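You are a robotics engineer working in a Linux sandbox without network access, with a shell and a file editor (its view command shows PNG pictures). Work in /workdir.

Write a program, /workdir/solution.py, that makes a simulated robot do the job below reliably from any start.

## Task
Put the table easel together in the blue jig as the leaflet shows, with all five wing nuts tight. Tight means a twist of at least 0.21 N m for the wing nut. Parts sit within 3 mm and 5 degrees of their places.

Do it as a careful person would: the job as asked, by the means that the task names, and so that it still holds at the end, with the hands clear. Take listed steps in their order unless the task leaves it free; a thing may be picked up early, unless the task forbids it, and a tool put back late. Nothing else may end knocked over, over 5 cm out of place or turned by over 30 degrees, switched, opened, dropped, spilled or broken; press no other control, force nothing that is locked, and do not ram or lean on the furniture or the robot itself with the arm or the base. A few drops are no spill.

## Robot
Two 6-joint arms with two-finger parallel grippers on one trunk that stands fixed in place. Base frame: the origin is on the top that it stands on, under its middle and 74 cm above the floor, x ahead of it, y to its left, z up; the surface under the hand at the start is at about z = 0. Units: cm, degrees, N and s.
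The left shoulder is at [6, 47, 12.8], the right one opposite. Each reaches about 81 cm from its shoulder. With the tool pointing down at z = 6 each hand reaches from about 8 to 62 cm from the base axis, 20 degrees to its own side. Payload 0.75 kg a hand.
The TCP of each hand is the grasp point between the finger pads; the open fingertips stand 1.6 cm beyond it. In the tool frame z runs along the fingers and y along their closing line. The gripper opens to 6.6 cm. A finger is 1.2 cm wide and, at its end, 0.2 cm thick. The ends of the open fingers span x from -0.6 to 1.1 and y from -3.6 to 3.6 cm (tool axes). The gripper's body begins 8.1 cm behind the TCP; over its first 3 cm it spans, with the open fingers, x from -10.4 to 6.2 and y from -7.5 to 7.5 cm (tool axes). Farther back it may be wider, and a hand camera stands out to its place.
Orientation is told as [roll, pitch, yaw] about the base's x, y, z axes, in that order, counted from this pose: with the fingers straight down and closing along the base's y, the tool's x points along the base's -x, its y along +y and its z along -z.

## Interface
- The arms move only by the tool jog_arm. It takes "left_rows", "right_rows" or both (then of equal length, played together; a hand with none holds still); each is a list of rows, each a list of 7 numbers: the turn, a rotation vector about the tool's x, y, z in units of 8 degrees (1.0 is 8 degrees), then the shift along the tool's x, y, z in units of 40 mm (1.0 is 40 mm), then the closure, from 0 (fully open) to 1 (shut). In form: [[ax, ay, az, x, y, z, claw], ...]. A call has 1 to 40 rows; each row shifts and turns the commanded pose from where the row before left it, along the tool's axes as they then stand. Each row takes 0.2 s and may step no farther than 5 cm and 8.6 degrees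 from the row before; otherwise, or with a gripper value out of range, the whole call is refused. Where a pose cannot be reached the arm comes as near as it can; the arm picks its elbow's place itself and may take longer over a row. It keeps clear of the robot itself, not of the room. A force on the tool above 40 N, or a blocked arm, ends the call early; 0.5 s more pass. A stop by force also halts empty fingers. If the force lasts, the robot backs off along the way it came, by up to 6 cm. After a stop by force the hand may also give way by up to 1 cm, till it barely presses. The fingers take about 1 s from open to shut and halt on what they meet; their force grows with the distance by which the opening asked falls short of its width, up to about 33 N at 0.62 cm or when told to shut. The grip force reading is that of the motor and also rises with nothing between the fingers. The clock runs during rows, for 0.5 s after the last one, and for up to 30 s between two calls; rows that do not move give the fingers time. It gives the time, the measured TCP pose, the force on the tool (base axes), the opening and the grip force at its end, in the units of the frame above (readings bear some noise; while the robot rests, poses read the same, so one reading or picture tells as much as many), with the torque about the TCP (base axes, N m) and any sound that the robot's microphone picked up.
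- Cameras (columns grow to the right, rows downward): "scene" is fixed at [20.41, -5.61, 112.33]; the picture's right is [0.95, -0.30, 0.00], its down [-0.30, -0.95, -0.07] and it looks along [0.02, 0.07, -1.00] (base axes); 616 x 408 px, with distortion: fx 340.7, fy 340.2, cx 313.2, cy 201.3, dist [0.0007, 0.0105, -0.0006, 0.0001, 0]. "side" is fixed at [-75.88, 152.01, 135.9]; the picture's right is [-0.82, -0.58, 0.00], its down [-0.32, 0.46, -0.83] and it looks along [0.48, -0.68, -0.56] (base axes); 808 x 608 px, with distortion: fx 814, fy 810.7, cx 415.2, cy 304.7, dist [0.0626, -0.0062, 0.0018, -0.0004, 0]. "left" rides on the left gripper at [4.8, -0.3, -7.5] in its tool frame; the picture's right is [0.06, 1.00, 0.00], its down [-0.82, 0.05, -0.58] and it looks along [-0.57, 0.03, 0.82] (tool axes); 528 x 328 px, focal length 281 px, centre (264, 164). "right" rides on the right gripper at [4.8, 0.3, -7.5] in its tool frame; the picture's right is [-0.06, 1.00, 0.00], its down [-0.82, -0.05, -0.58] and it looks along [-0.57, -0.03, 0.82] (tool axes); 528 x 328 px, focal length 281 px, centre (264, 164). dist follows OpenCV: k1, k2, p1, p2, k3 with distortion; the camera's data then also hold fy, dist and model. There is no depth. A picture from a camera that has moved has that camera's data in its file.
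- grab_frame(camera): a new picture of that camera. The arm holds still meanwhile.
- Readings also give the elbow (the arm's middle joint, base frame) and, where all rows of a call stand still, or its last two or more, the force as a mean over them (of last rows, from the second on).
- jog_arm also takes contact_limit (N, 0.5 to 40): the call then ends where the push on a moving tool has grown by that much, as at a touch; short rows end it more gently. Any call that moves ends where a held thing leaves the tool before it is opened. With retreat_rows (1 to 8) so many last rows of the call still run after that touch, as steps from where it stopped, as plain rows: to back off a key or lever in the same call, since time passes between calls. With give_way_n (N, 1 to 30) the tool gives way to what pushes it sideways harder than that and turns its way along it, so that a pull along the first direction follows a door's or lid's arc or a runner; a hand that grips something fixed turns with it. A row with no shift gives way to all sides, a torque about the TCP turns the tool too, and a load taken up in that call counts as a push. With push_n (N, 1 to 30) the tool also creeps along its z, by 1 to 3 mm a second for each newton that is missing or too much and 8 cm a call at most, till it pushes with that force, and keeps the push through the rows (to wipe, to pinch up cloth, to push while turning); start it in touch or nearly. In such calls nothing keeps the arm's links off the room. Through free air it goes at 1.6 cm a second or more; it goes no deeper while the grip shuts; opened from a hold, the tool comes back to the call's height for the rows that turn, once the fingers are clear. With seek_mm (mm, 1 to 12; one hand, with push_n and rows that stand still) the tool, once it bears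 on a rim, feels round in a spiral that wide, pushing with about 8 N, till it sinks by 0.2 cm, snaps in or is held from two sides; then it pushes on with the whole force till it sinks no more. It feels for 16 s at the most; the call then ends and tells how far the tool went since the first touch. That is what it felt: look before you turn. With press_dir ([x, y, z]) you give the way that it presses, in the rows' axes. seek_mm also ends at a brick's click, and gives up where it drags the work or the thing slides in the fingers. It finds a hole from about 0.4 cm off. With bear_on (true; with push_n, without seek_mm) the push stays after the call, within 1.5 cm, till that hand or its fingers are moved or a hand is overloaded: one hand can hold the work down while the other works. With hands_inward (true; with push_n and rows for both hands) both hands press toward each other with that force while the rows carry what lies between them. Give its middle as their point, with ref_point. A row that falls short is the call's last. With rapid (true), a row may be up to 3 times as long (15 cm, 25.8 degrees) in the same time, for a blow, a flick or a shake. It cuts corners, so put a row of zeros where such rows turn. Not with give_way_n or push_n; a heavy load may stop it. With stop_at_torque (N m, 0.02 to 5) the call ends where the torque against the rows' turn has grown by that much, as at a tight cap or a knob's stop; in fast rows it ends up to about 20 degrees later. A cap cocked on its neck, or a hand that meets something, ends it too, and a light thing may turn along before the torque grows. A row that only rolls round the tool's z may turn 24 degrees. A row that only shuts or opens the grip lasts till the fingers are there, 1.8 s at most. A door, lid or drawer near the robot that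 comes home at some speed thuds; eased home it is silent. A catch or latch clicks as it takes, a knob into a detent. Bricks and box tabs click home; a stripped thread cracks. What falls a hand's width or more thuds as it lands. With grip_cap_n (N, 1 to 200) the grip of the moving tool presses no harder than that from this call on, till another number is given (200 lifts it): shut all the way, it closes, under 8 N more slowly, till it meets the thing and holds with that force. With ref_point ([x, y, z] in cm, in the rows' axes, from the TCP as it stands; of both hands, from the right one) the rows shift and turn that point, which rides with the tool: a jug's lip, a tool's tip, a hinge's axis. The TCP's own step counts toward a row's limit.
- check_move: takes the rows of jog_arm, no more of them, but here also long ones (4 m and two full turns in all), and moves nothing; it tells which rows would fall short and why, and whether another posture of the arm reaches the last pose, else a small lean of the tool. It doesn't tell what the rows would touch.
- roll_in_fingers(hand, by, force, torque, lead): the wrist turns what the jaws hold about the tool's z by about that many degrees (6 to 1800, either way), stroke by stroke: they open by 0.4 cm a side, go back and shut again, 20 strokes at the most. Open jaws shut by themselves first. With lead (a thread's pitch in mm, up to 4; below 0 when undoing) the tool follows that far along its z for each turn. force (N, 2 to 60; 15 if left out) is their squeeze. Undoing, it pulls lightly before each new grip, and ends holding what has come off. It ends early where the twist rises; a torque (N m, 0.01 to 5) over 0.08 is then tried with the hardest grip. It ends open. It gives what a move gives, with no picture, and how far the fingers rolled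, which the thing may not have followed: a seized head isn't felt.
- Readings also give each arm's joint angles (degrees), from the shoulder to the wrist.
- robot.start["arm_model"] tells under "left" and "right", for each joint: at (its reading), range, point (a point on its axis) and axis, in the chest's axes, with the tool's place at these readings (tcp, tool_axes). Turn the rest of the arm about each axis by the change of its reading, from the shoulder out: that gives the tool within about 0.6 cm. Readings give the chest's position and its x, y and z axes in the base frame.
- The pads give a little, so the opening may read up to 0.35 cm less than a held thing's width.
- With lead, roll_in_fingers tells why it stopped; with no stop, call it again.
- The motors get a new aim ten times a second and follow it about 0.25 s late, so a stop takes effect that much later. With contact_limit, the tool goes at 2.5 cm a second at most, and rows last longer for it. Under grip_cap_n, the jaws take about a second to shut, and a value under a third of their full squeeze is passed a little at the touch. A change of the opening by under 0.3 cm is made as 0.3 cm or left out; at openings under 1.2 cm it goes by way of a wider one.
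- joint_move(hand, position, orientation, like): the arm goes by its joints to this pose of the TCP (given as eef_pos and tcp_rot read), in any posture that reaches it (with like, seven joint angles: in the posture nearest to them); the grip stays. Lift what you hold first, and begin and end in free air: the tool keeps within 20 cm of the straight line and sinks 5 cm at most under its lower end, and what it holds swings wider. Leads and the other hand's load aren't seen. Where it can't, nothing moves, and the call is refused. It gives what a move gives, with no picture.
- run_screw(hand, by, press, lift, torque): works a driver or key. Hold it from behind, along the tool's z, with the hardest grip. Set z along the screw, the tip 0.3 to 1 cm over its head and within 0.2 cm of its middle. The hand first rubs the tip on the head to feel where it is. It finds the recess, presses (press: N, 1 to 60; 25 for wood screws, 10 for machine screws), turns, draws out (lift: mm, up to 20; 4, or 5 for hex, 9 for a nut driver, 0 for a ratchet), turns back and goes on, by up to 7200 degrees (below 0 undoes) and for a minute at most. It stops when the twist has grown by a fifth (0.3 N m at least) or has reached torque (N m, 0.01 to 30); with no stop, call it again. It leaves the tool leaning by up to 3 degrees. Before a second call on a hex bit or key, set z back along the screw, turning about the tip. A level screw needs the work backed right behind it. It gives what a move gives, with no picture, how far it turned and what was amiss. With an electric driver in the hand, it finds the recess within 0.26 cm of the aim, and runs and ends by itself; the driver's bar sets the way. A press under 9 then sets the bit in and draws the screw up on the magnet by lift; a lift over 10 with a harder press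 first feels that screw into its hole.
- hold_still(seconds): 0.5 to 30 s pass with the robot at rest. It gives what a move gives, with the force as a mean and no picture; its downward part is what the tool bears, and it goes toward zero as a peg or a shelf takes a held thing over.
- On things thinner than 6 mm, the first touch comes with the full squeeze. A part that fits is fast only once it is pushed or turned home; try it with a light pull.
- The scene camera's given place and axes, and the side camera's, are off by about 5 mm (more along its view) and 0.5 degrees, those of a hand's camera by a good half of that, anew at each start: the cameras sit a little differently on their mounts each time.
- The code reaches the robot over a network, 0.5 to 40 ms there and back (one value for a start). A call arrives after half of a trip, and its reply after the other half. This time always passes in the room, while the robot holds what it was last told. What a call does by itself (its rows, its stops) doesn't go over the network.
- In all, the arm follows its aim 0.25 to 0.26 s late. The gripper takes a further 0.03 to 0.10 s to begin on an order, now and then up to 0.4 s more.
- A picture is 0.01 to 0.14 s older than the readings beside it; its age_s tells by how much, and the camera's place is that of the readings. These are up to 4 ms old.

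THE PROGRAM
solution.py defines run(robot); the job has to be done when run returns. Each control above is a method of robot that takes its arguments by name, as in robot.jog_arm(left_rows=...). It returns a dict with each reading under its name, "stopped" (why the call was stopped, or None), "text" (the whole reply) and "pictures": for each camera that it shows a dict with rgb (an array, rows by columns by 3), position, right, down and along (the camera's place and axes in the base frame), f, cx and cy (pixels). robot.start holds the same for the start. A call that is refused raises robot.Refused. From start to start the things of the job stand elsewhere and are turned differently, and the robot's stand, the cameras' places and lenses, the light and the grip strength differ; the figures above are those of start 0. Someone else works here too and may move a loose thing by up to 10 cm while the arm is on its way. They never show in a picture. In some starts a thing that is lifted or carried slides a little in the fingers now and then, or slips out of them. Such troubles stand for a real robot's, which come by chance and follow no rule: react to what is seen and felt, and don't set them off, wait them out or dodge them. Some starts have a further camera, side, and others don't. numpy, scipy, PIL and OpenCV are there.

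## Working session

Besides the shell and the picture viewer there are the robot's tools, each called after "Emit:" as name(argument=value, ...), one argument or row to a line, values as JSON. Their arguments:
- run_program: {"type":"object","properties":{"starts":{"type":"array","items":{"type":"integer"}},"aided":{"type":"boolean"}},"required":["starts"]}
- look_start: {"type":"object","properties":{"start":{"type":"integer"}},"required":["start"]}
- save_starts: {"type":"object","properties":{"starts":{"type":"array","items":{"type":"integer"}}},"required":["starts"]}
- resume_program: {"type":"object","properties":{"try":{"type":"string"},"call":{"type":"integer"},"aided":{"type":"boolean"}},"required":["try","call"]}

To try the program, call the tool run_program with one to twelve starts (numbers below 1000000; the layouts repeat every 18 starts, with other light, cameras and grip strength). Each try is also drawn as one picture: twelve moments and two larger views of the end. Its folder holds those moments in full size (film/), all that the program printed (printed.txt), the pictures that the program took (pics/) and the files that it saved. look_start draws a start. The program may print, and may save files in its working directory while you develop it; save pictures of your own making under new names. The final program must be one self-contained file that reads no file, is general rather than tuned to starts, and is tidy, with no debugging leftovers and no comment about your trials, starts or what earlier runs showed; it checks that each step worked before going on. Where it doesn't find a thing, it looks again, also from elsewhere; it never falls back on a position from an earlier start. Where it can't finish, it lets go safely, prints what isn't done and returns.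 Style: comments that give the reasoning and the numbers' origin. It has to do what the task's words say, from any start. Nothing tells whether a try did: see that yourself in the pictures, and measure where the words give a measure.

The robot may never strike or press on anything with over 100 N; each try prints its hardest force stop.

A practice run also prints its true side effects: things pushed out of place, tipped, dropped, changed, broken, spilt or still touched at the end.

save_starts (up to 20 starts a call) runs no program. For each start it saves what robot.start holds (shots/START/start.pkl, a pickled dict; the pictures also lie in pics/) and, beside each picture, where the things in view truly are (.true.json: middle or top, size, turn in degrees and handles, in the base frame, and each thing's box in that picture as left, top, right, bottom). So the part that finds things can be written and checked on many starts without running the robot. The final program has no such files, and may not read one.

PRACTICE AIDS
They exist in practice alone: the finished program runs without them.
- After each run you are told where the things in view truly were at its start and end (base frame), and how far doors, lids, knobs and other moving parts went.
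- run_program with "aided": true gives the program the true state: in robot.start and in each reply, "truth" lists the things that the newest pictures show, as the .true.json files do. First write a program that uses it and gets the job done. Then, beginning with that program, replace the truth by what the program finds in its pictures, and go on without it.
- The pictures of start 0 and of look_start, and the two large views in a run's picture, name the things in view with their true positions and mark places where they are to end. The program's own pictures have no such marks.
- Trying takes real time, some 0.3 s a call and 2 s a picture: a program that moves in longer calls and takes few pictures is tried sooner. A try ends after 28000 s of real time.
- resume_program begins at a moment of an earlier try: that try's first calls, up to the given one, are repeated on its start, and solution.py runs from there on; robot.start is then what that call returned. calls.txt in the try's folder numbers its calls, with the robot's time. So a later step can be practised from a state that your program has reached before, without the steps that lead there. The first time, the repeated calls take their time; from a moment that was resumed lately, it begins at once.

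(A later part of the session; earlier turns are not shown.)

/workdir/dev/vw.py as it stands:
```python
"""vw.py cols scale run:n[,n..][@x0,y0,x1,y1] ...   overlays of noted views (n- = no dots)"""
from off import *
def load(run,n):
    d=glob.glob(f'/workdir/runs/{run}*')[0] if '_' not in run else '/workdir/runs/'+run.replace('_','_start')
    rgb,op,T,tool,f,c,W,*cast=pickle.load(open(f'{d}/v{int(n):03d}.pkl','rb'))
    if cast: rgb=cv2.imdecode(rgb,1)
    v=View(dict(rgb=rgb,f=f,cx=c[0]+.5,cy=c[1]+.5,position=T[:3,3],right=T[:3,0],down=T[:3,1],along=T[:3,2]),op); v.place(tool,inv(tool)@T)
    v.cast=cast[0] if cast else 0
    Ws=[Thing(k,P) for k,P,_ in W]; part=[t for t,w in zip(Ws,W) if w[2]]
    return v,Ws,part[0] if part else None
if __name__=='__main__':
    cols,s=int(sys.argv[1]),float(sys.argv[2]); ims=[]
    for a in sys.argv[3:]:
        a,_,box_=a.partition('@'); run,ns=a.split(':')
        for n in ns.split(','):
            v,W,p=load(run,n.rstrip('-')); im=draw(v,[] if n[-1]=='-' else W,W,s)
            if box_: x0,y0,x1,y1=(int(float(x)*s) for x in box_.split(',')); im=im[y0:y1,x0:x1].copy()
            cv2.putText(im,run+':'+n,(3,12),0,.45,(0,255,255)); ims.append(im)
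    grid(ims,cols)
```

Emit:
run_program(
  starts=[0,7,11,13,14,6],
  aided=true,
)

```text
start 0: the program ran to its end; ended at 819 s after 647 calls; force stops 0; side effects: none; picture: runs/026_start0/film.png
truly, at the start (base frame, cm): picture ledge middle [27.0, -21.9, 3.7], turned -154.0 degrees; head rail middle [33.0, -31.3, 3.0], turned 0.0 degrees; easel leg middle [32.0, 42.7, 1.7], turned -88.0 degrees; easel leg middle [32.3, 37.1, 1.7], turned -88.0 degrees; easel mast middle [32.6, 31.5, 1.7], turned -88.0 degrees; hinged prop middle [44.9, 27.3, 1.5], turned -68.0 degrees; thick washer middle [42.0, -40.1, 2.1], turned -90.0 degrees; wing nut middle [17.5, -38.3, 0.5], turned -100.0 degrees; wing nut middle [26.6, -46.2, 0.9], turned -134.0 degrees; wing nut middle [40.6, -26.4, 1.6], turned 7.0 degrees; wing nut middle [32.8, -46.0, 1.0], turned 153.0 degrees; wing nut middle [46.3, -34.8, 1.6], turned 20.0 degrees; easel jig middle [30.5, -1.6, 2.4], turned -90.0 degrees; rail board middle [33.0, -34.1, 1.0], turned -90.0 degrees; prop leg middle [33.6, 22.8, 1.6], turned to 0.0 degrees (shut 0.0, open 30.0); easel leaflet middle [61.5, -10.7, 13.3], turned -91.0 degrees
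truly, at the end (base frame, cm): picture ledge middle [21.5, -1.6, 4.3], turned -90.0 degrees; head rail middle [39.5, -1.6, 5.7], turned -90.0 degrees; easel leg middle [28.9, 6.2, 5.6], turned -100.0 degrees; easel leg middle [28.9, -9.5, 5.6], turned -80.0 degrees; easel mast middle [32.6, 32.8, 1.7], turned -94.0 degrees; hinged prop middle [44.9, 27.3, 1.5], turned -68.0 degrees; thick washer middle [42.0, -40.1, 2.1], turned -90.0 degrees; wing nut middle [17.5, -38.3, 0.5], turned -100.0 degrees; wing nut middle [26.6, -46.2, 0.9], turned -134.0 degrees; wing nut middle [40.6, -26.4, 1.6], turned 7.0 degrees; wing nut middle [32.8, -46.0, 1.0], turned 153.0 degrees; wing nut middle [46.3, -34.8, 1.6], turned 20.0 degrees; rail board middle [33.0, -34.1, 1.0], turned -90.0 degrees; leg board middle [32.4, 34.3, 0.6], turned -88.0 degrees; prop leg middle [33.6, 22.8, 1.6], turned to -0.0 degrees (shut 0.0, open 30.0); blue team shirt middle [60.4, 37.0, 3.1], its own corners (two of the hem, then the upper outer ends) [[63.6, 38.2, 0.9], [61.0, 38.8, 0.1], [54.6, 45.7, 0.1], [63.1, 27.1, 0.2]], the middle of its top edge [56.0, 35.4, 0.2], 21% lying open
truly, parts that move: prop leg turns from 0 (shut) to 30 (open) degrees: 0 at the start, 0 to 0 on the way, -0 at the end
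the head rail: the head rail is no longer where it was
the right leg: the leg is no longer where it was
the mast: the fingers did not close on the mast
the mast: the fingers did not close on the mast
the mast: the fingers did not close on the mast
the mast: the fingers did not close on the mast
the mast: the fingers did not close on the mast
the mast: the fingers did not close on the mast
the mast: the fingers did not close on the mast

start 7: the program ran to its end; ended at 191 s after 120 calls; force stops 0; side effects: none; picture: runs/026_start7/film.png
truly, at the start (base frame, cm): picture ledge middle [38.6, -21.8, 1.5], turned 180.0 degrees; head rail middle [32.4, -35.5, 3.0], turned -175.0 degrees; easel leg middle [35.7, 36.2, 1.7], turned -88.0 degrees; easel leg middle [35.9, 30.6, 1.7], turned -88.0 degrees; easel mast middle [36.2, 25.0, 1.7], turned -88.0 degrees; hinged prop middle [47.5, 21.2, 1.5], turned -70.0 degrees; thick washer middle [48.1, -45.0, 2.1], turned -92.0 degrees; wing nut middle [20.2, -32.5, 0.5], turned -93.0 degrees; wing nut middle [29.0, -44.2, 1.6], turned -154.0 degrees; wing nut middle [30.2, -48.9, 1.6], turned 157.0 degrees; wing nut middle [43.7, -47.9, 1.6], turned 165.0 degrees; wing nut middle [39.1, -47.1, 1.6], turned 117.0 degrees; rail board middle [39.3, -38.7, 1.0], turned -92.0 degrees; leg board middle [36.1, 27.8, 0.6], turned -88.0 degrees; blue team shirt middle [65.4, 32.0, 3.1], its own corners (two of the hem, then the upper outer ends) [[68.6, 33.2, 0.9], [66.0, 33.8, 0.1], [59.6, 40.7, 0.1], [68.1, 22.1, 0.2]], the middle of its top edge [61.0, 30.4, 0.2], 21% lying open; prop leg middle [36.0, 17.1, 1.6], turned to 0.0 degrees (shut 0.0, open 30.0)
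truly, at the end (base frame, cm): picture ledge middle [38.6, -21.8, 1.5], turned 180.0 degrees; head rail middle [32.4, -35.5, 3.0], turned -175.0 degrees; easel leg middle [35.7, 36.2, 1.7], turned -88.0 degrees; easel leg middle [35.9, 30.6, 1.7], turned -88.0 degrees; easel mast middle [36.2, 25.0, 1.7], turned -88.0 degrees; hinged prop middle [47.5, 21.2, 1.5], turned -70.0 degrees; thick washer middle [48.1, -45.0, 2.1], turned -92.0 degrees; wing nut middle [20.2, -32.5, 0.5], turned -93.0 degrees; wing nut middle [29.0, -44.2, 1.6], turned -154.0 degrees; wing nut middle [30.2, -48.9, 1.6], turned 157.0 degrees; wing nut middle [43.7, -47.9, 1.6], turned 165.0 degrees; wing nut middle [39.1, -47.1, 1.6], turned 117.0 degrees; rail board middle [39.3, -38.7, 1.0], turned -92.0 degrees; leg board middle [36.1, 27.8, 0.6], turned -88.0 degrees; prop leg middle [36.0, 17.1, 1.6], turned to 0.0 degrees (shut 0.0, open 30.0); easel jig middle [35.5, -6.6, 2.4], turned -90.0 degrees
truly, parts that move: prop leg turns from 0 (shut) to 30 (open) degrees: 0 at the start, 0 to 0 on the way, 0 at the end
the ledge: no hand can take the ledge as it lies
the ledge: no hand can take the ledge as it lies
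the ledge: no hand can take the ledge as it lies
the ledge: no hand can take the ledge as it lies
the ledge: no hand can take the ledge as it lies
the ledge: no hand can take the ledge as it lies
the ledge: no hand can take the ledge as it lies

start 11: the program ran to its end; ended at 856 s after 594 calls; force stops 0; side effects: none; picture: runs/026_start11/film.png
truly, at the start (base frame, cm): picture ledge middle [33.1, -23.4, 3.8], turned 1.0 degrees; head rail middle [36.3, -27.0, 3.0], turned 1.0 degrees; easel leg middle [31.9, 37.0, 1.7], turned -90.0 degrees; easel leg middle [31.9, 31.4, 1.7], turned -90.0 degrees; easel mast middle [32.1, 25.8, 1.7], turned -90.0 degrees; hinged prop middle [42.0, 20.2, 1.5], turned -90.0 degrees; thick washer middle [42.3, -37.2, 2.1], turned -89.0 degrees; wing nut middle [17.5, -35.7, 0.9], turned 86.0 degrees; wing nut middle [26.5, -37.6, 1.6], turned 159.0 degrees; wing nut middle [33.2, -37.1, 1.6], turned 129.0 degrees; wing nut middle [36.3, -41.9, 1.6], turned 68.0 degrees; wing nut middle [40.2, -31.5, 1.6], turned 85.0 degrees; easel jig middle [30.5, -1.6, 2.4], turned -90.0 degrees; prop leg middle [29.8, 20.2, 1.6], turned to 0.0 degrees (shut 0.0, open 30.0); easel leaflet middle [60.5, -6.1, 13.3], turned -91.0 degrees; rail board middle [33.2, -31.4, 1.0], turned -89.0 degrees
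truly, at the end (base frame, cm): picture ledge middle [21.5, -1.6, 4.3], turned 90.0 degrees; head rail middle [39.5, -1.6, 5.7], turned -90.0 degrees; easel leg middle [31.9, 37.8, 1.7], turned -89.0 degrees; easel leg middle [28.9, -9.4, 5.6], turned -80.0 degrees; easel mast middle [32.1, 25.8, 1.7], turned -90.0 degrees; hinged prop middle [42.0, 20.2, 1.5], turned -90.0 degrees; thick washer middle [42.3, -37.2, 2.1], turned -89.0 degrees; wing nut middle [17.5, -35.7, 0.9], turned 86.0 degrees; wing nut middle [26.5, -37.6, 1.6], turned 159.0 degrees; wing nut middle [33.2, -37.1, 1.6], turned 129.0 degrees; wing nut middle [36.3, -41.9, 1.6], turned 68.0 degrees; wing nut middle [40.2, -31.5, 1.6], turned 85.0 degrees; rail board middle [33.2, -31.4, 1.0], turned -89.0 degrees; leg board middle [32.0, 28.6, 0.6], turned -90.0 degrees; prop leg middle [29.8, 20.2, 1.6], turned to 0.0 degrees (shut 0.0, open 30.0); blue team shirt middle [60.4, 37.0, 3.1], its own corners (two of the hem, then the upper outer ends) [[63.6, 38.2, 0.9], [61.0, 38.8, 0.1], [54.6, 45.7, 0.1], [63.1, 27.1, 0.2]], the middle of its top edge [56.0, 35.4, 0.2], 21% lying open
truly, parts that move: prop leg turns from 0 (shut) to 30 (open) degrees: 0 at the start, 0 to 0 on the way, 0 at the end
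the right leg: the fingers did not close on the leg
the right leg: the fingers did not close on the leg
the left leg: no hand can take the leg as it lies
the left leg: the fingers did not close on the leg
the left leg: the fingers did not close on the leg
the left leg: the leg is no longer where it was
the left leg: no hand can take the leg as it lies
the left leg: the leg is no longer where it was
the left leg: no hand can take the leg as it lies

start 13: the program ran to its end; ended at 855 s after 657 calls; force stops 0; side effects: none; picture: runs/026_start13/film.png
truly, at the start (base frame, cm): picture ledge middle [37.9, -24.5, 3.8], turned 154.0 degrees; head rail middle [37.4, -32.5, 3.0], turned 0.0 degrees; easel leg middle [38.4, 41.7, 1.7], turned -91.0 degrees; easel leg middle [38.3, 36.1, 1.7], turned -91.0 degrees; easel mast middle [38.4, 30.5, 1.7], turned -91.0 degrees; hinged prop middle [48.2, 24.8, 1.5], turned -91.0 degrees; thick washer middle [46.4, -41.4, 2.1], turned -90.0 degrees; wing nut middle [24.2, -33.0, 1.6], turned -46.0 degrees; wing nut middle [29.1, -39.3, 1.6], turned 108.0 degrees; wing nut middle [49.9, -43.7, 1.6], turned -114.0 degrees; wing nut middle [50.9, -34.3, 1.6], turned -137.0 degrees; wing nut middle [42.4, -37.2, 1.6], turned 15.0 degrees; easel jig middle [35.5, -1.6, 2.4], turned -90.0 degrees; rail board middle [37.4, -35.3, 1.0], turned -90.0 degrees; prop leg middle [36.0, 24.9, 1.6], turned to 0.0 degrees (shut 0.0, open 30.0); easel leaflet middle [64.7, -2.6, 13.3], turned -86.0 degrees
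truly, at the end (base frame, cm): picture ledge middle [26.5, -1.6, 4.3], turned 90.0 degrees; head rail middle [44.5, -1.6, 5.7], turned -90.0 degrees; easel leg middle [33.9, 6.3, 5.6], turned -100.0 degrees; easel leg middle [33.9, -9.4, 5.6], turned -80.0 degrees; easel mast middle [38.4, 30.5, 1.7], turned -91.0 degrees; hinged prop middle [48.2, 24.8, 1.5], turned -91.0 degrees; thick washer middle [46.4, -41.4, 2.1], turned -90.0 degrees; wing nut middle [24.2, -33.0, 1.6], turned -46.0 degrees; wing nut middle [29.1, -39.3, 1.6], turned 108.0 degrees; wing nut middle [49.9, -43.7, 1.6], turned -114.0 degrees; wing nut middle [50.9, -34.3, 1.6], turned -137.0 degrees; wing nut middle [42.4, -37.2, 1.6], turned 15.0 degrees; leg board middle [38.4, 33.3, 0.6], turned -91.0 degrees; rail board middle [37.4, -35.3, 1.0], turned -90.0 degrees; prop leg middle [36.0, 24.9, 1.6], turned to 0.0 degrees (shut 0.0, open 30.0); blue team shirt middle [65.4, 37.0, 3.1], its own corners (two of the hem, then the upper outer ends) [[68.6, 38.2, 0.9], [66.0, 38.8, 0.1], [59.6, 45.7, 0.1], [68.1, 27.1, 0.2]], the middle of its top edge [61.0, 35.4, 0.2], 21% lying open
truly, parts that move: prop leg turns from 0 (shut) to 30 (open) degrees: 0 at the start, 0 to 0 on the way, 0 at the end
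the ledge: the ledge is not in its seat
the left leg: no hand can take the leg as it lies
the mast: the fingers did not close on the mast
the mast: the fingers did not close on the mast
the mast: the fingers did not close on the mast
the mast: the fingers did not close on the mast
the mast: the fingers did not close on the mast
the mast: the fingers did not close on the mast
the mast: the fingers did not close on the mast

start 14: the program ran to its end; ended at 1241 s after 1092 calls; force stops 0; side effects: none; picture: runs/026_start14/film.png
truly, at the start (base frame, cm): picture ledge middle [28.0, -31.1, 3.8], turned 0.0 degrees; head rail middle [28.0, -36.3, 3.0], turned 0.0 degrees; easel leg middle [25.1, 37.4, 1.7], turned -88.0 degrees; easel leg middle [25.4, 31.8, 1.7], turned -88.0 degrees; easel mast middle [25.7, 26.3, 1.7], turned -88.0 degrees; hinged prop middle [35.8, 21.1, 1.5], turned -88.0 degrees; thick washer middle [37.0, -45.1, 2.1], turned -90.0 degrees; wing nut middle [10.1, -31.9, 0.5], turned -41.0 degrees; wing nut middle [18.5, -46.9, 1.6], turned 44.0 degrees; wing nut middle [39.3, -49.7, 1.6], turned -69.0 degrees; wing nut middle [24.1, -48.3, 1.6], turned -128.0 degrees; wing nut middle [17.4, -25.8, 0.9], turned 5.0 degrees; rail board middle [28.0, -39.1, 1.0], turned -90.0 degrees; blue team shirt middle [55.4, 32.1, 3.1], its own corners (two of the hem, then the upper outer ends) [[58.6, 33.2, 0.9], [56.0, 33.9, 0.1], [49.6, 40.7, 0.1], [58.1, 22.1, 0.2]], the middle of its top edge [51.0, 30.4, 0.2], 21% lying open; leg board middle [25.5, 29.0, 0.6], turned -88.0 degrees; prop leg middle [23.7, 20.6, 1.6], turned to 0.0 degrees (shut 0.0, open 30.0)
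truly, at the end (base frame, cm): picture ledge middle [16.5, -6.6, 4.3], turned 90.0 degrees; head rail middle [34.5, -6.7, 5.7], turned 90.0 degrees; easel leg middle [25.1, 37.4, 1.7], turned -88.0 degrees; easel leg middle [23.8, -14.5, 5.6], turned -80.0 degrees; easel mast middle [25.7, 26.3, 1.7], turned -88.0 degrees; hinged prop middle [35.8, 21.1, 1.5], turned -88.0 degrees; thick washer middle [37.0, -45.1, 2.1], turned -90.0 degrees; wing nut middle [10.1, -31.9, 0.5], turned -41.0 degrees; wing nut middle [18.5, -46.9, 1.6], turned 44.0 degrees; wing nut middle [39.3, -49.7, 1.6], turned -68.0 degrees; wing nut middle [24.1, -48.3, 1.6], turned -128.0 degrees; wing nut middle [17.4, -25.8, 0.9], turned 5.0 degrees; rail board middle [28.0, -39.1, 1.0], turned -90.0 degrees; leg board middle [25.5, 29.0, 0.6], turned -88.0 degrees; prop leg middle [23.7, 20.6, 1.6], turned to 0.0 degrees (shut 0.0, open 30.0); blue team shirt middle [55.4, 32.1, 3.1], its own corners (two of the hem, then the upper outer ends) [[58.6, 33.2, 0.9], [56.0, 33.9, 0.1], [49.6, 40.7, 0.1], [58.1, 22.1, 0.2]], the middle of its top edge [51.0, 30.4, 0.2], 21% lying open
truly, parts that move: prop leg turns from 0 (shut) to 30 (open) degrees: 0 at the start, 0 to 0 on the way, 0 at the end
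the head rail: the head rail does not go into its seat
the head rail: the head rail is no longer where it was
the head rail: the head rail does not go into its seat
the head rail: the head rail does not go into its seat
the left leg: the fingers did not close on the leg
the left leg: the fingers did not close on the leg
the left leg: no hand can take the leg as it lies
the left leg: no hand can take the leg as it lies
the left leg: no hand can take the leg as it lies
the left leg: no hand can take the leg as it lies
the left leg: no hand can take the leg as it lies

start 6: the program ran to its end; ended at 1273 s after 981 calls; force stops 0; side effects: none; picture: runs/026_start6/film.png
truly, at the start (base frame, cm): picture ledge middle [34.0, -20.2, 2.7], turned -3.0 degrees; head rail middle [24.1, -28.1, 3.0], turned 174.0 degrees; easel leg middle [33.3, 39.4, 1.7], turned -92.0 degrees; easel leg middle [33.0, 33.8, 1.7], turned -92.0 degrees; easel mast middle [32.9, 28.2, 1.7], turned -92.0 degrees; hinged prop middle [36.8, 20.0, 1.7], turned -84.0 degrees; thick washer middle [43.0, -40.2, 2.1], turned -89.0 degrees; wing nut middle [20.5, -36.9, 1.6], turned -55.0 degrees; wing nut middle [37.9, -37.2, 1.6], turned -159.0 degrees; wing nut middle [33.6, -43.5, 1.6], turned -55.0 degrees; wing nut middle [47.3, -31.8, 1.6], turned 45.0 degrees; wing nut middle [39.2, -42.0, 1.6], turned -47.0 degrees; easel jig middle [30.5, -1.6, 2.4], turned -90.0 degrees; prop leg middle [24.7, 18.8, 1.3], turned to 0.0 degrees (shut 0.0, open 30.0); rail board middle [33.9, -34.3, 1.0], turned -89.0 degrees; easel leaflet middle [61.3, -6.5, 13.3], turned -89.0 degrees
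truly, at the end (base frame, cm): picture ledge middle [21.5, -1.6, 4.3], turned -90.0 degrees; head rail middle [39.5, -1.6, 5.7], turned -90.0 degrees; easel leg middle [33.3, 39.4, 1.7], turned -92.0 degrees; easel leg middle [29.1, -9.4, 7.5], turned -79.0 degrees; easel mast middle [32.9, 28.2, 1.7], turned -92.0 degrees; hinged prop middle [36.8, 20.0, 1.7], turned -84.0 degrees; thick washer middle [43.0, -40.2, 2.1], turned -89.0 degrees; wing nut middle [20.5, -36.9, 1.6], turned -55.0 degrees; wing nut middle [37.9, -37.2, 1.6], turned -159.0 degrees; wing nut middle [33.6, -43.5, 1.6], turned -55.0 degrees; wing nut middle [47.3, -31.8, 1.6], turned 45.0 degrees; wing nut middle [39.2, -42.0, 1.6], turned -47.0 degrees; rail board middle [33.9, -34.3, 1.0], turned -89.0 degrees; leg board middle [33.0, 31.0, 0.6], turned -92.0 degrees; prop leg middle [24.7, 18.8, 1.3], turned to -0.0 degrees (shut 0.0, open 30.0); blue team shirt middle [60.4, 37.1, 3.1], its own corners (two of the hem, then the upper outer ends) [[63.6, 38.2, 0.9], [61.0, 38.9, 0.1], [54.6, 45.7, 0.1], [63.1, 27.1, 0.2]], the middle of its top edge [56.0, 35.4, 0.2], 21% lying open
truly, parts that move: prop leg turns from 0 (shut) to 30 (open) degrees: 0 at the start, 0 to 0 on the way, -0 at the end
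the head rail: the head rail is not in its seat
the right leg: the fingers did not close on the leg
the right leg: no hand can take the leg as it lies
the right leg: no hand can take the leg as it lies
the left leg: the fingers did not close on the leg
the left leg: no hand can take the leg as it lies
the left leg: the leg does not go into its seat
the left leg: the fingers did not close on the leg
the left leg: the fingers did not close on the leg
the left leg: the fingers did not close on the leg
the left leg: the leg is no longer where it was
```

```bash
cd /workdir && head -c 6500 runs/026_start11/notes.txt | cut -c1-210
```

```text
[14|24s] calibrated scores=0.93,0.97,0.87,0.89,0.76,0.88,0.98 misfit=2.16 jig=31.36,-1.43
[22|35s] board rail board 0.58/539 share=0.8327178359031677 p=34.13,-31.29,0.97 yaw=1.45
[22|35s] oblong #1 share=0.59 p=37.05,-27.07,2.00 yaw=2.00
[26|41s] is head rail #3 p=37.20,-26.93,3.18 tilt=2.43 all=hea0.86 hea0.46 hea0.22 led0.17 second=#2
[26|41s] oblong #4 share=0.40 p=33.55,-23.32,2.00 yaw=2.00
[30|46s] is ledge #6 p=34.04,-23.27,3.97 tilt=1.31 all=led0.73 led0.39 led0.39 second=#5
[30|46s] lumps at=27,-38,1 41,-31,1 34,-37,1 18,-36,0 37,-42,1
[44|71s] calibrated scores=0.98,0.97,0.93,0.94,0.88,0.79,0.97 misfit=3.01 jig=31.36,-1.43
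[52|82s] board leg board 0.71/470 share=0.9510390162467957 p=32.36,28.43,0.55 yaw=0.49
[52|82s] oblong #7 share=0.80 p=32.80,36.93,2.00 yaw=0.00
[56|88s] is leg #9 p=32.01,37.19,2.65 tilt=5.71 all=leg0.65 pro0.61 mas0.57 leg0.51 second=#8
[56|88s] oblong #10 share=0.77 p=32.55,20.18,2.00 yaw=0.00
[60|95s] is prop #12 p=32.80,20.29,1.91 tilt=4.95 all=pro0.75 pro0.53 leg0.45 mas0.41 second=#11
[60|95s] oblong #13 share=0.73 p=32.80,31.18,2.00 yaw=0.00
[64|101s] is leg #15 p=31.97,31.60,2.69 tilt=3.80 all=leg0.73 mas0.58 leg0.50 mas0.44 second=#14
[64|101s] oblong #16 share=0.62 p=32.30,25.93,2.00 yaw=0.00
[68|107s] is mast #18 p=32.24,26.07,2.80 tilt=1.28 all=mas0.64 mas0.44 second=#17
[68|107s] lumps at=35,36,1
[68|107s] CHECKPOINT 0 
[68|107s] plan ledge arm=right cost=0.00 at=1.33,0.00,3.57 lean=1.31 then=0.00 rest=0.00 to=22.36,-1.50,4.25 w=2.00 open=3.80
[71|113s] hover ledge 0.68/104 #19 marks=0.75 moved=-0.22,-0.01,0.09
[88|129s] gripped ledge short=-0.04 opening=1.92 miss=-0.05,-0.01,0.08,-0.06,0.17,0.03 pressed=0.01 F=6.00
[91|135s] held ledge 0.72/74 #20 marks=0.35 G=-0.16,0.01,0.14,-0.12,-0.88,-0.08
[98|141s] held ledge 0.73/75 #21 marks=0.20 G=-0.05,0.00,0.06,-0.06,-0.34,-0.04
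[112|154s] lowered ledge short=0.54 miss=-0.00,-0.07,-0.54,-0.29,-0.03,0.30 force=-2.20,-4.30,10.80 pressed=0.52
[114|156s] held ledge 0.68/69 #22 marks=0.06 G=-0.15,0.01,0.05,-0.04,-3.38,0.20
[115|156s] held ledge 0.73/71 #23 marks=0.25 G=-0.06,-0.00,0.02,-0.01,-0.77,0.01
[138|178s] lowered ledge short=-0.05 miss=0.09,-0.05,0.05,-0.93,0.09,-0.09 force=0.90,4.10,12.70 pressed=1.71
[144|190s] placed ledge 0.73/151 #25 off=0.03 gap=0.00,0.02,0.01,0.02,0.26,0.10 second=#24 tr=[21.5,-1.6,4.3]y90.0t0
[144|190s] CHECKPOINT 1 
[144|190s] plan head rail arm=right cost=0.02 at=1.33,0.00,1.92 lean=2.43 then=0.00 rest=0.00 to=40.36,-1.36,5.65 w=2.20 open=4.00
[146|195s] hover head rail 0.58/120 #26 marks=0.56 moved=-0.12,-0.11,0.03
[162|210s] gripped head rail short=0.02 opening=2.10 miss=-0.06,-0.14,0.00,-0.08,0.02,0.01 pressed=0.03 F=4.20
[165|216s] held head rail 0.66/80 #27 marks=0.56 G=0.01,0.02,0.02,0.16,-0.01,0.16
[171|221s] held head rail 0.55/74 #28 marks=0.48 G=-0.00,0.02,-0.02,0.22,0.01,0.19
[187|236s] lowered head rail short=0.09 miss=-0.04,0.04,-0.09,-0.09,0.12,0.24 force=7.00,8.50,9.60 pressed=0.77
[193|249s] placed head rail 0.70/164 #30 off=0.12 gap=0.02,0.08,0.03,0.40,-0.13,-0.08 second=#29 tr=[39.5,-1.6,5.7]y-90.0t0
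[193|249s] CHECKPOINT 2 
[193|249s] shift leg arm=left cost=0.83 at=-11.25,0.00,1.92 lean=3.80 then=0.00 rest=0.00 to=31.36,-1.43,2.15 w=2.00 open=3.80
[196|259s] hover leg 0.81/118 #31 marks=0.46 moved=1.03,-0.08,-0.11
[213|275s] gripped leg short=0.01 opening=0.00 miss=-0.07,0.00,0.02,-0.01,0.05,0.29 pressed=0.05 F=3.40
[213|275s] TROUBLE step=the right leg why=the fingers did not close on the leg
[221|289s] still? leg rating=0.62 moved=0.66
[221|289s] still? prop rating=0.78 moved=0.70
[221|289s] still? leg rating=0.72 moved=1.49
[221|289s] still? mast rating=0.68 moved=0.97
[221|289s] oblong #32 share=0.87 p=32.74,31.28,4.50 yaw=0.00
[225|298s] is leg #34 p=32.00,31.56,2.75 tilt=5.95 all=leg0.71 leg0.53 second=#33
[225|298s] shift leg arm=left cost=0.97 at=-11.25,0.00,1.92 lean=5.71 then=0.00 rest=0.00 to=31.36,-1.43,2.15 w=2.00 open=3.80
[227|304s] hover leg 0.81/119 #35 marks=0.43 moved=0.90,-0.08,-0.11
[243|319s] gripped leg short=-0.05 opening=0.00 miss=0.04,0.13,0.06,0.10,0.05,0.05 pressed=0.00 F=5.10
[243|319s] TROUBLE step=the right leg why=the fingers did not close on the leg
[251|334s] still? leg rating=0.56 moved=1.64
[251|334s] still? prop rating=0.77 moved=1.33
[251|334s] still? mast rating=0.73 moved=1.55
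[251|334s] still? leg rating=0.66 moved=1.90
[251|334s] oblong #36 share=0.88 p=32.66,37.61,7.00 yaw=0.00
[255|344s] is mast #38 p=31.26,37.79,2.22 tilt=5.28 all=mas0.86 leg0.69 leg0.49 pro0.49 second=#37
[255|344s] oblong #39 share=0.79 p=32.66,32.11,7.00 yaw=0.00
[259|351s] is leg #41 p=32.19,31.33,1.75 tilt=6.87 all=leg0.73 pro0.52 leg0.50 pro0.45 second=#40
[259|351s] oblong #42 share=0.76 p=32.41,21.36,4.50 yaw=0.00
[263|358s] is prop #44 p=32.81,20.39,2.35 tilt=3.42 all=pro0.92 pro0.51 leg0.44 leg0.38 second=#43
[263|358s] oblong #45 share=0.58 p=31.66,27.11,7.00 yaw=0.00
[267|364s] is leg #47 p=32.42,26.35,4.22 tilt=4.74 all=leg0.40 leg0.37 second=#46
[267|364s] oblong #48 share=0.50 p=33.41,25.86,2.00 yaw=178.00
[271|371s] is leg #50 p=32.55,26.34,3.88 tilt=0.72 all=leg0.42 leg0.29 second=#49
[271|371s] oblong #51 share=0.43 p=41.41,57.11,4.50 yaw=0.00
[275|379s] is leg #53 p=41.24,59.30,0.86 tilt=2.05 all=leg0.23 leg0.06 second=#52
[275|379s] oblong #54 share=0.41 p=22.91,56.86,4.50 yaw=0.00
[279|385s] is leg #56 p=23.42,58.21,1.03 tilt=1.22 all=leg0.10 leg0.07 second=#55
[279|385s] oblong #57 share=0.32 p=42.41,58.36,2.00 yaw=0.00
[283|391s] is leg #59 p=41.38,59.43,0.68 tilt=0.96 all=leg0.23 leg0.19 second=#58
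[283|391s] lumps at=45,25,1 46,38,1
[283|391s] shift leg arm=left cost=0.89 at=-10.59,0.00,1.92 lean=6.87 then=0.00 rest=0.00 to=31.36,-1.43,2.15 w=2.00 open=3.80
[285|396s] hover leg 0.86/104 #60 marks=0.81 moved=-0.60,0.24,0.10
[301|412s] gripped leg short=0.04 opening=1.92 miss=-0.02,0.07,-0.03,0.36,0.21,-0.13 pressed=0.05 F=6.10
[315|430s] laid leg short=0.12 pressed=0.29 opening=1.88 F=9.70
[317|433s] plan leg arm=right cost=0.06 at=-15.28,0.00,1.92 lean=10.00 then=10.00 rest=0.00 to=29.66,-9.35,5.55 w=2.00 open=3.80
[320|442s] hover leg 0.57/137 #61 marks=1.00 moved=-0.11,-0.85,0.16
[341|463s] gripped leg short=-0.03 opening=1.88 miss=0.05,0.09,0.29,-0.05,0.18,-0.21 pressed=0.60 F=2.80
[344|469s] held leg 0.81/42 #62 marks=0.50 G=-0.02,-0.00,0.03,0.00,0.23,0.05
[353|477s] held leg 0.86/43 #63 marks=0.60 G=-0.07,0.02,-0.06,0.02,-0.28,-0.07
[373|496s] lowered leg short=0.10 miss=-0.09,-0.08,-0.10,-0.75,0.51,0.0
```

```bash
cd /workdir/dev && python vw.py 2 1.6 026_11:8,9,17,18 && cd .. && for s in 7 14 6 13 0; do echo "== $s"; grep -E "calibrated|board|TROUBLE" runs/026_start$s/notes.txt | head -7 | cut -c1-150;  grep -E "\] is " runs/026_start$s/notes.txt | head -6 | cut -c1-150; done
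```

```text
== 7
[14|23s] calibrated scores=0.94,0.99,0.83,0.86,0.79,0.94,0.99 misfit=3.52 jig=34.22,-6.40
[22|33s] board rail board 0.55/543 share=0.9056814312934875 p=37.41,-38.21,0.93 yaw=-0.89
[44|69s] calibrated scores=0.98,0.99,0.95,0.87,0.88,0.82,0.99 misfit=3.55 jig=34.22,-6.40
[52|80s] board leg board 0.74/415 share=0.8675560355186462 p=34.42,27.88,0.55 yaw=2.75
[68|105s] TROUBLE step=the ledge why=no hand can take the ledge as it lies
[77|118s] TROUBLE step=the ledge why=no hand can take the ledge as it lies
[85|132s] TROUBLE step=the ledge why=no hand can take the ledge as it lies
[26|39s] is head rail #3 p=30.95,-35.07,2.74 tilt=0.99 all=hea0.85 hea0.40 hea0.26 led0.22 second=#2
[30|45s] is ledge #6 p=36.95,-21.48,1.43 tilt=90.02 all=led0.69 led0.45 led0.39 second=#5
[56|86s] is leg #9 p=34.05,36.46,2.08 tilt=1.93 all=leg0.84 mas0.83 pro0.59 pro0.49 second=#8
[60|92s] is prop #12 p=36.67,18.01,1.93 tilt=1.30 all=pro0.83 pro0.51 mas0.46 mas0.46 second=#11
[64|99s] is leg #15 p=34.38,30.81,2.20 tilt=1.43 all=leg0.78 mas0.75 leg0.51 mas0.45 second=#14
[68|105s] is mast #18 p=34.67,25.13,2.07 tilt=2.19 all=mas0.89 mas0.45 second=#17
== 14
[14|25s] calibrated scores=0.98,0.99,0.91,0.88,0.77,0.94,0.97 misfit=5.21 jig=26.14,-6.37
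[22|35s] board rail board 0.43/524 share=0.734009861946106 p=28.12,-38.54,0.92 yaw=1.43
[44|71s] calibrated scores=0.98,0.99,0.95,0.94,0.84,0.80,0.98 misfit=5.03 jig=26.14,-6.37
[52|82s] board leg board 0.85/405 share=0.8357567191123962 p=25.19,29.14,0.57 yaw=3.01
[324|352s] TROUBLE step=the head rail why=the head rail does not go into its seat
[356|396s] TROUBLE step=the head rail why=the head rail is no longer where it was
[547|586s] TROUBLE step=the head rail why=the head rail does not go into its seat
[26|41s] is head rail #3 p=28.45,-35.76,2.92 tilt=0.41 all=hea0.90 hea0.32 hea0.24 led0.23 second=#2
[30|47s] is ledge #6 p=28.43,-30.67,3.76 tilt=0.05 all=led0.77 led0.42 led0.00 second=#5
[56|88s] is mast #9 p=23.79,37.45,2.23 tilt=7.91 all=mas0.82 leg0.58 pro0.56 leg0.50 second=#8
[60|94s] is prop #12 p=26.19,20.92,2.13 tilt=1.54 all=pro0.87 pro0.47 leg0.38 leg0.35 second=#11
[64|100s] is leg #15 p=25.21,31.94,2.13 tilt=5.72 all=leg0.66 leg0.50 second=#14
[68|106s] is leg #18 p=25.65,26.90,4.03 tilt=7.07 all=leg0.45 leg0.43 second=#17
== 6
[14|24s] calibrated scores=0.90,0.97,0.93,0.84,0.79,0.88,0.99 misfit=4.66 jig=31.29,-0.82
[22|34s] board rail board 0.49/536 share=0.7833439111709595 p=34.66,-33.12,0.98 yaw=2.08
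[44|69s] calibrated scores=0.97,0.97,0.92,0.86,0.88,0.79,0.97 misfit=3.52 jig=31.29,-0.82
[52|80s] board leg board 0.71/447 share=0.8615961074829102 p=33.19,31.86,0.49 yaw=-0.78
[229|277s] TROUBLE step=the head rail why=the head rail is not in its seat
[311|375s] TROUBLE step=the right leg why=the fingers did not close on the leg
[327|402s] TROUBLE step=the right leg why=no hand can take the leg as it lies
[26|40s] is head rail #3 p=24.82,-27.27,3.25 tilt=2.55 all=hea0.85 hea0.85 hea0.36 hea0.36 second=#2
[30|45s] is ledge #6 p=34.75,-19.36,2.96 tilt=0.86 all=led0.77 led0.53 led0.36 second=#5
[56|86s] is mast #9 p=32.28,40.31,2.28 tilt=7.01 all=mas0.79 leg0.64 pro0.53 leg0.51 second=#8
[60|92s] is prop #12 p=27.43,19.77,1.32 tilt=15.77 all=pro0.87 pro0.87 leg0.36 leg0.36 second=#11
[64|98s] is leg #15 p=33.12,34.62,1.69 tilt=2.96 all=leg0.76 leg0.45 second=#14
[68|103s] is leg #18 p=33.15,29.61,3.96 tilt=5.15 all=leg0.46 leg0.35 second=#17
== 13
[14|24s] calibrated scores=0.96,0.99,0.92,0.92,0.86,0.90,0.98 misfit=3.77 jig=34.23,-0.76
[22|34s] board rail board 0.49/495 share=0.7977546453475952 p=36.29,-34.08,0.91 yaw=1.48
[44|70s] calibrated scores=0.98,0.97,0.95,0.94,0.91,0.83,0.97 misfit=3.73 jig=34.23,-0.76
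[52|81s] board leg board 0.64/413 share=0.8980860114097595 p=35.01,34.02,0.49 yaw=1.83
[123|169s] TROUBLE step=the ledge why=the ledge is not in its seat
[364|465s] TROUBLE step=the left leg why=no hand can take the leg as it lies
[453|570s] TROUBLE step=the mast why=the fingers did not close on the mast
[26|40s] is head rail #3 p=36.53,-31.45,2.97 tilt=2.18 all=hea0.81 hea0.32 led0.25 hea0.21 second=#2
[30|46s] is ledge #6 p=36.84,-23.43,3.61 tilt=0.81 all=led0.68 led0.66 led0.21 led0.21 second=#5
[56|87s] is prop #9 p=36.14,25.94,2.12 tilt=3.48 all=pro0.89 pro0.49 leg0.40 mas0.37 second=#8
[60|94s] is mast #12 p=34.30,42.47,1.82 tilt=6.42 all=mas0.69 leg0.65 mas0.42 leg0.40 second=#11
[64|99s] is leg #15 p=35.23,36.78,1.48 tilt=4.48 all=leg0.68 leg0.41 second=#14
[68|105s] is leg #18 p=34.99,31.78,2.09 tilt=1.50 all=leg0.25 leg0.14 second=#17
== 0
[14|24s] calibrated scores=0.96,0.98,0.90,0.86,0.82,0.94,1.00 misfit=3.15 jig=31.50,-1.16
[22|34s] board rail board 0.56/530 share=0.8240603804588318 p=34.36,-33.87,1.01 yaw=0.66
[44|70s] calibrated scores=0.99,0.97,0.95,0.84,0.90,0.77,0.99 misfit=2.09 jig=31.50,-1.16
[52|81s] board leg board 0.72/400 share=0.8108161687850952 p=32.93,34.48,0.49 yaw=2.66
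[202|239s] TROUBLE step=the head rail why=the head rail is no longer where it was
[270|326s] TROUBLE step=the right leg why=the leg is no longer where it was
[457|551s] TROUBLE step=the mast why=the fingers did not close on the mast
[26|40s] is head rail #3 p=34.28,-31.03,3.18 tilt=2.71 all=hea0.93 hea0.39 hea0.26 led0.22 second=#2
[30|45s] is ledge #6 p=28.15,-21.45,3.88 tilt=10.24 all=led0.77 led0.75 led0.51 led0.48 second=#5
[56|87s] is mast #9 p=31.27,42.89,2.00 tilt=8.15 all=mas0.69 leg0.64 pro0.59 leg0.51 second=#8
[60|93s] is leg #12 p=32.46,37.36,1.67 tilt=2.20 all=leg0.86 leg0.49 pro0.40 pro0.30 second=#11
[64|98s] is prop #15 p=36.29,24.13,2.06 tilt=1.32 all=pro0.81 pro0.78 pro0.45 pro0.44 second=#14
[68|104s] is leg #18 p=31.34,32.33,4.24 tilt=0.92 all=leg0.61 leg0.44 second=#17
```

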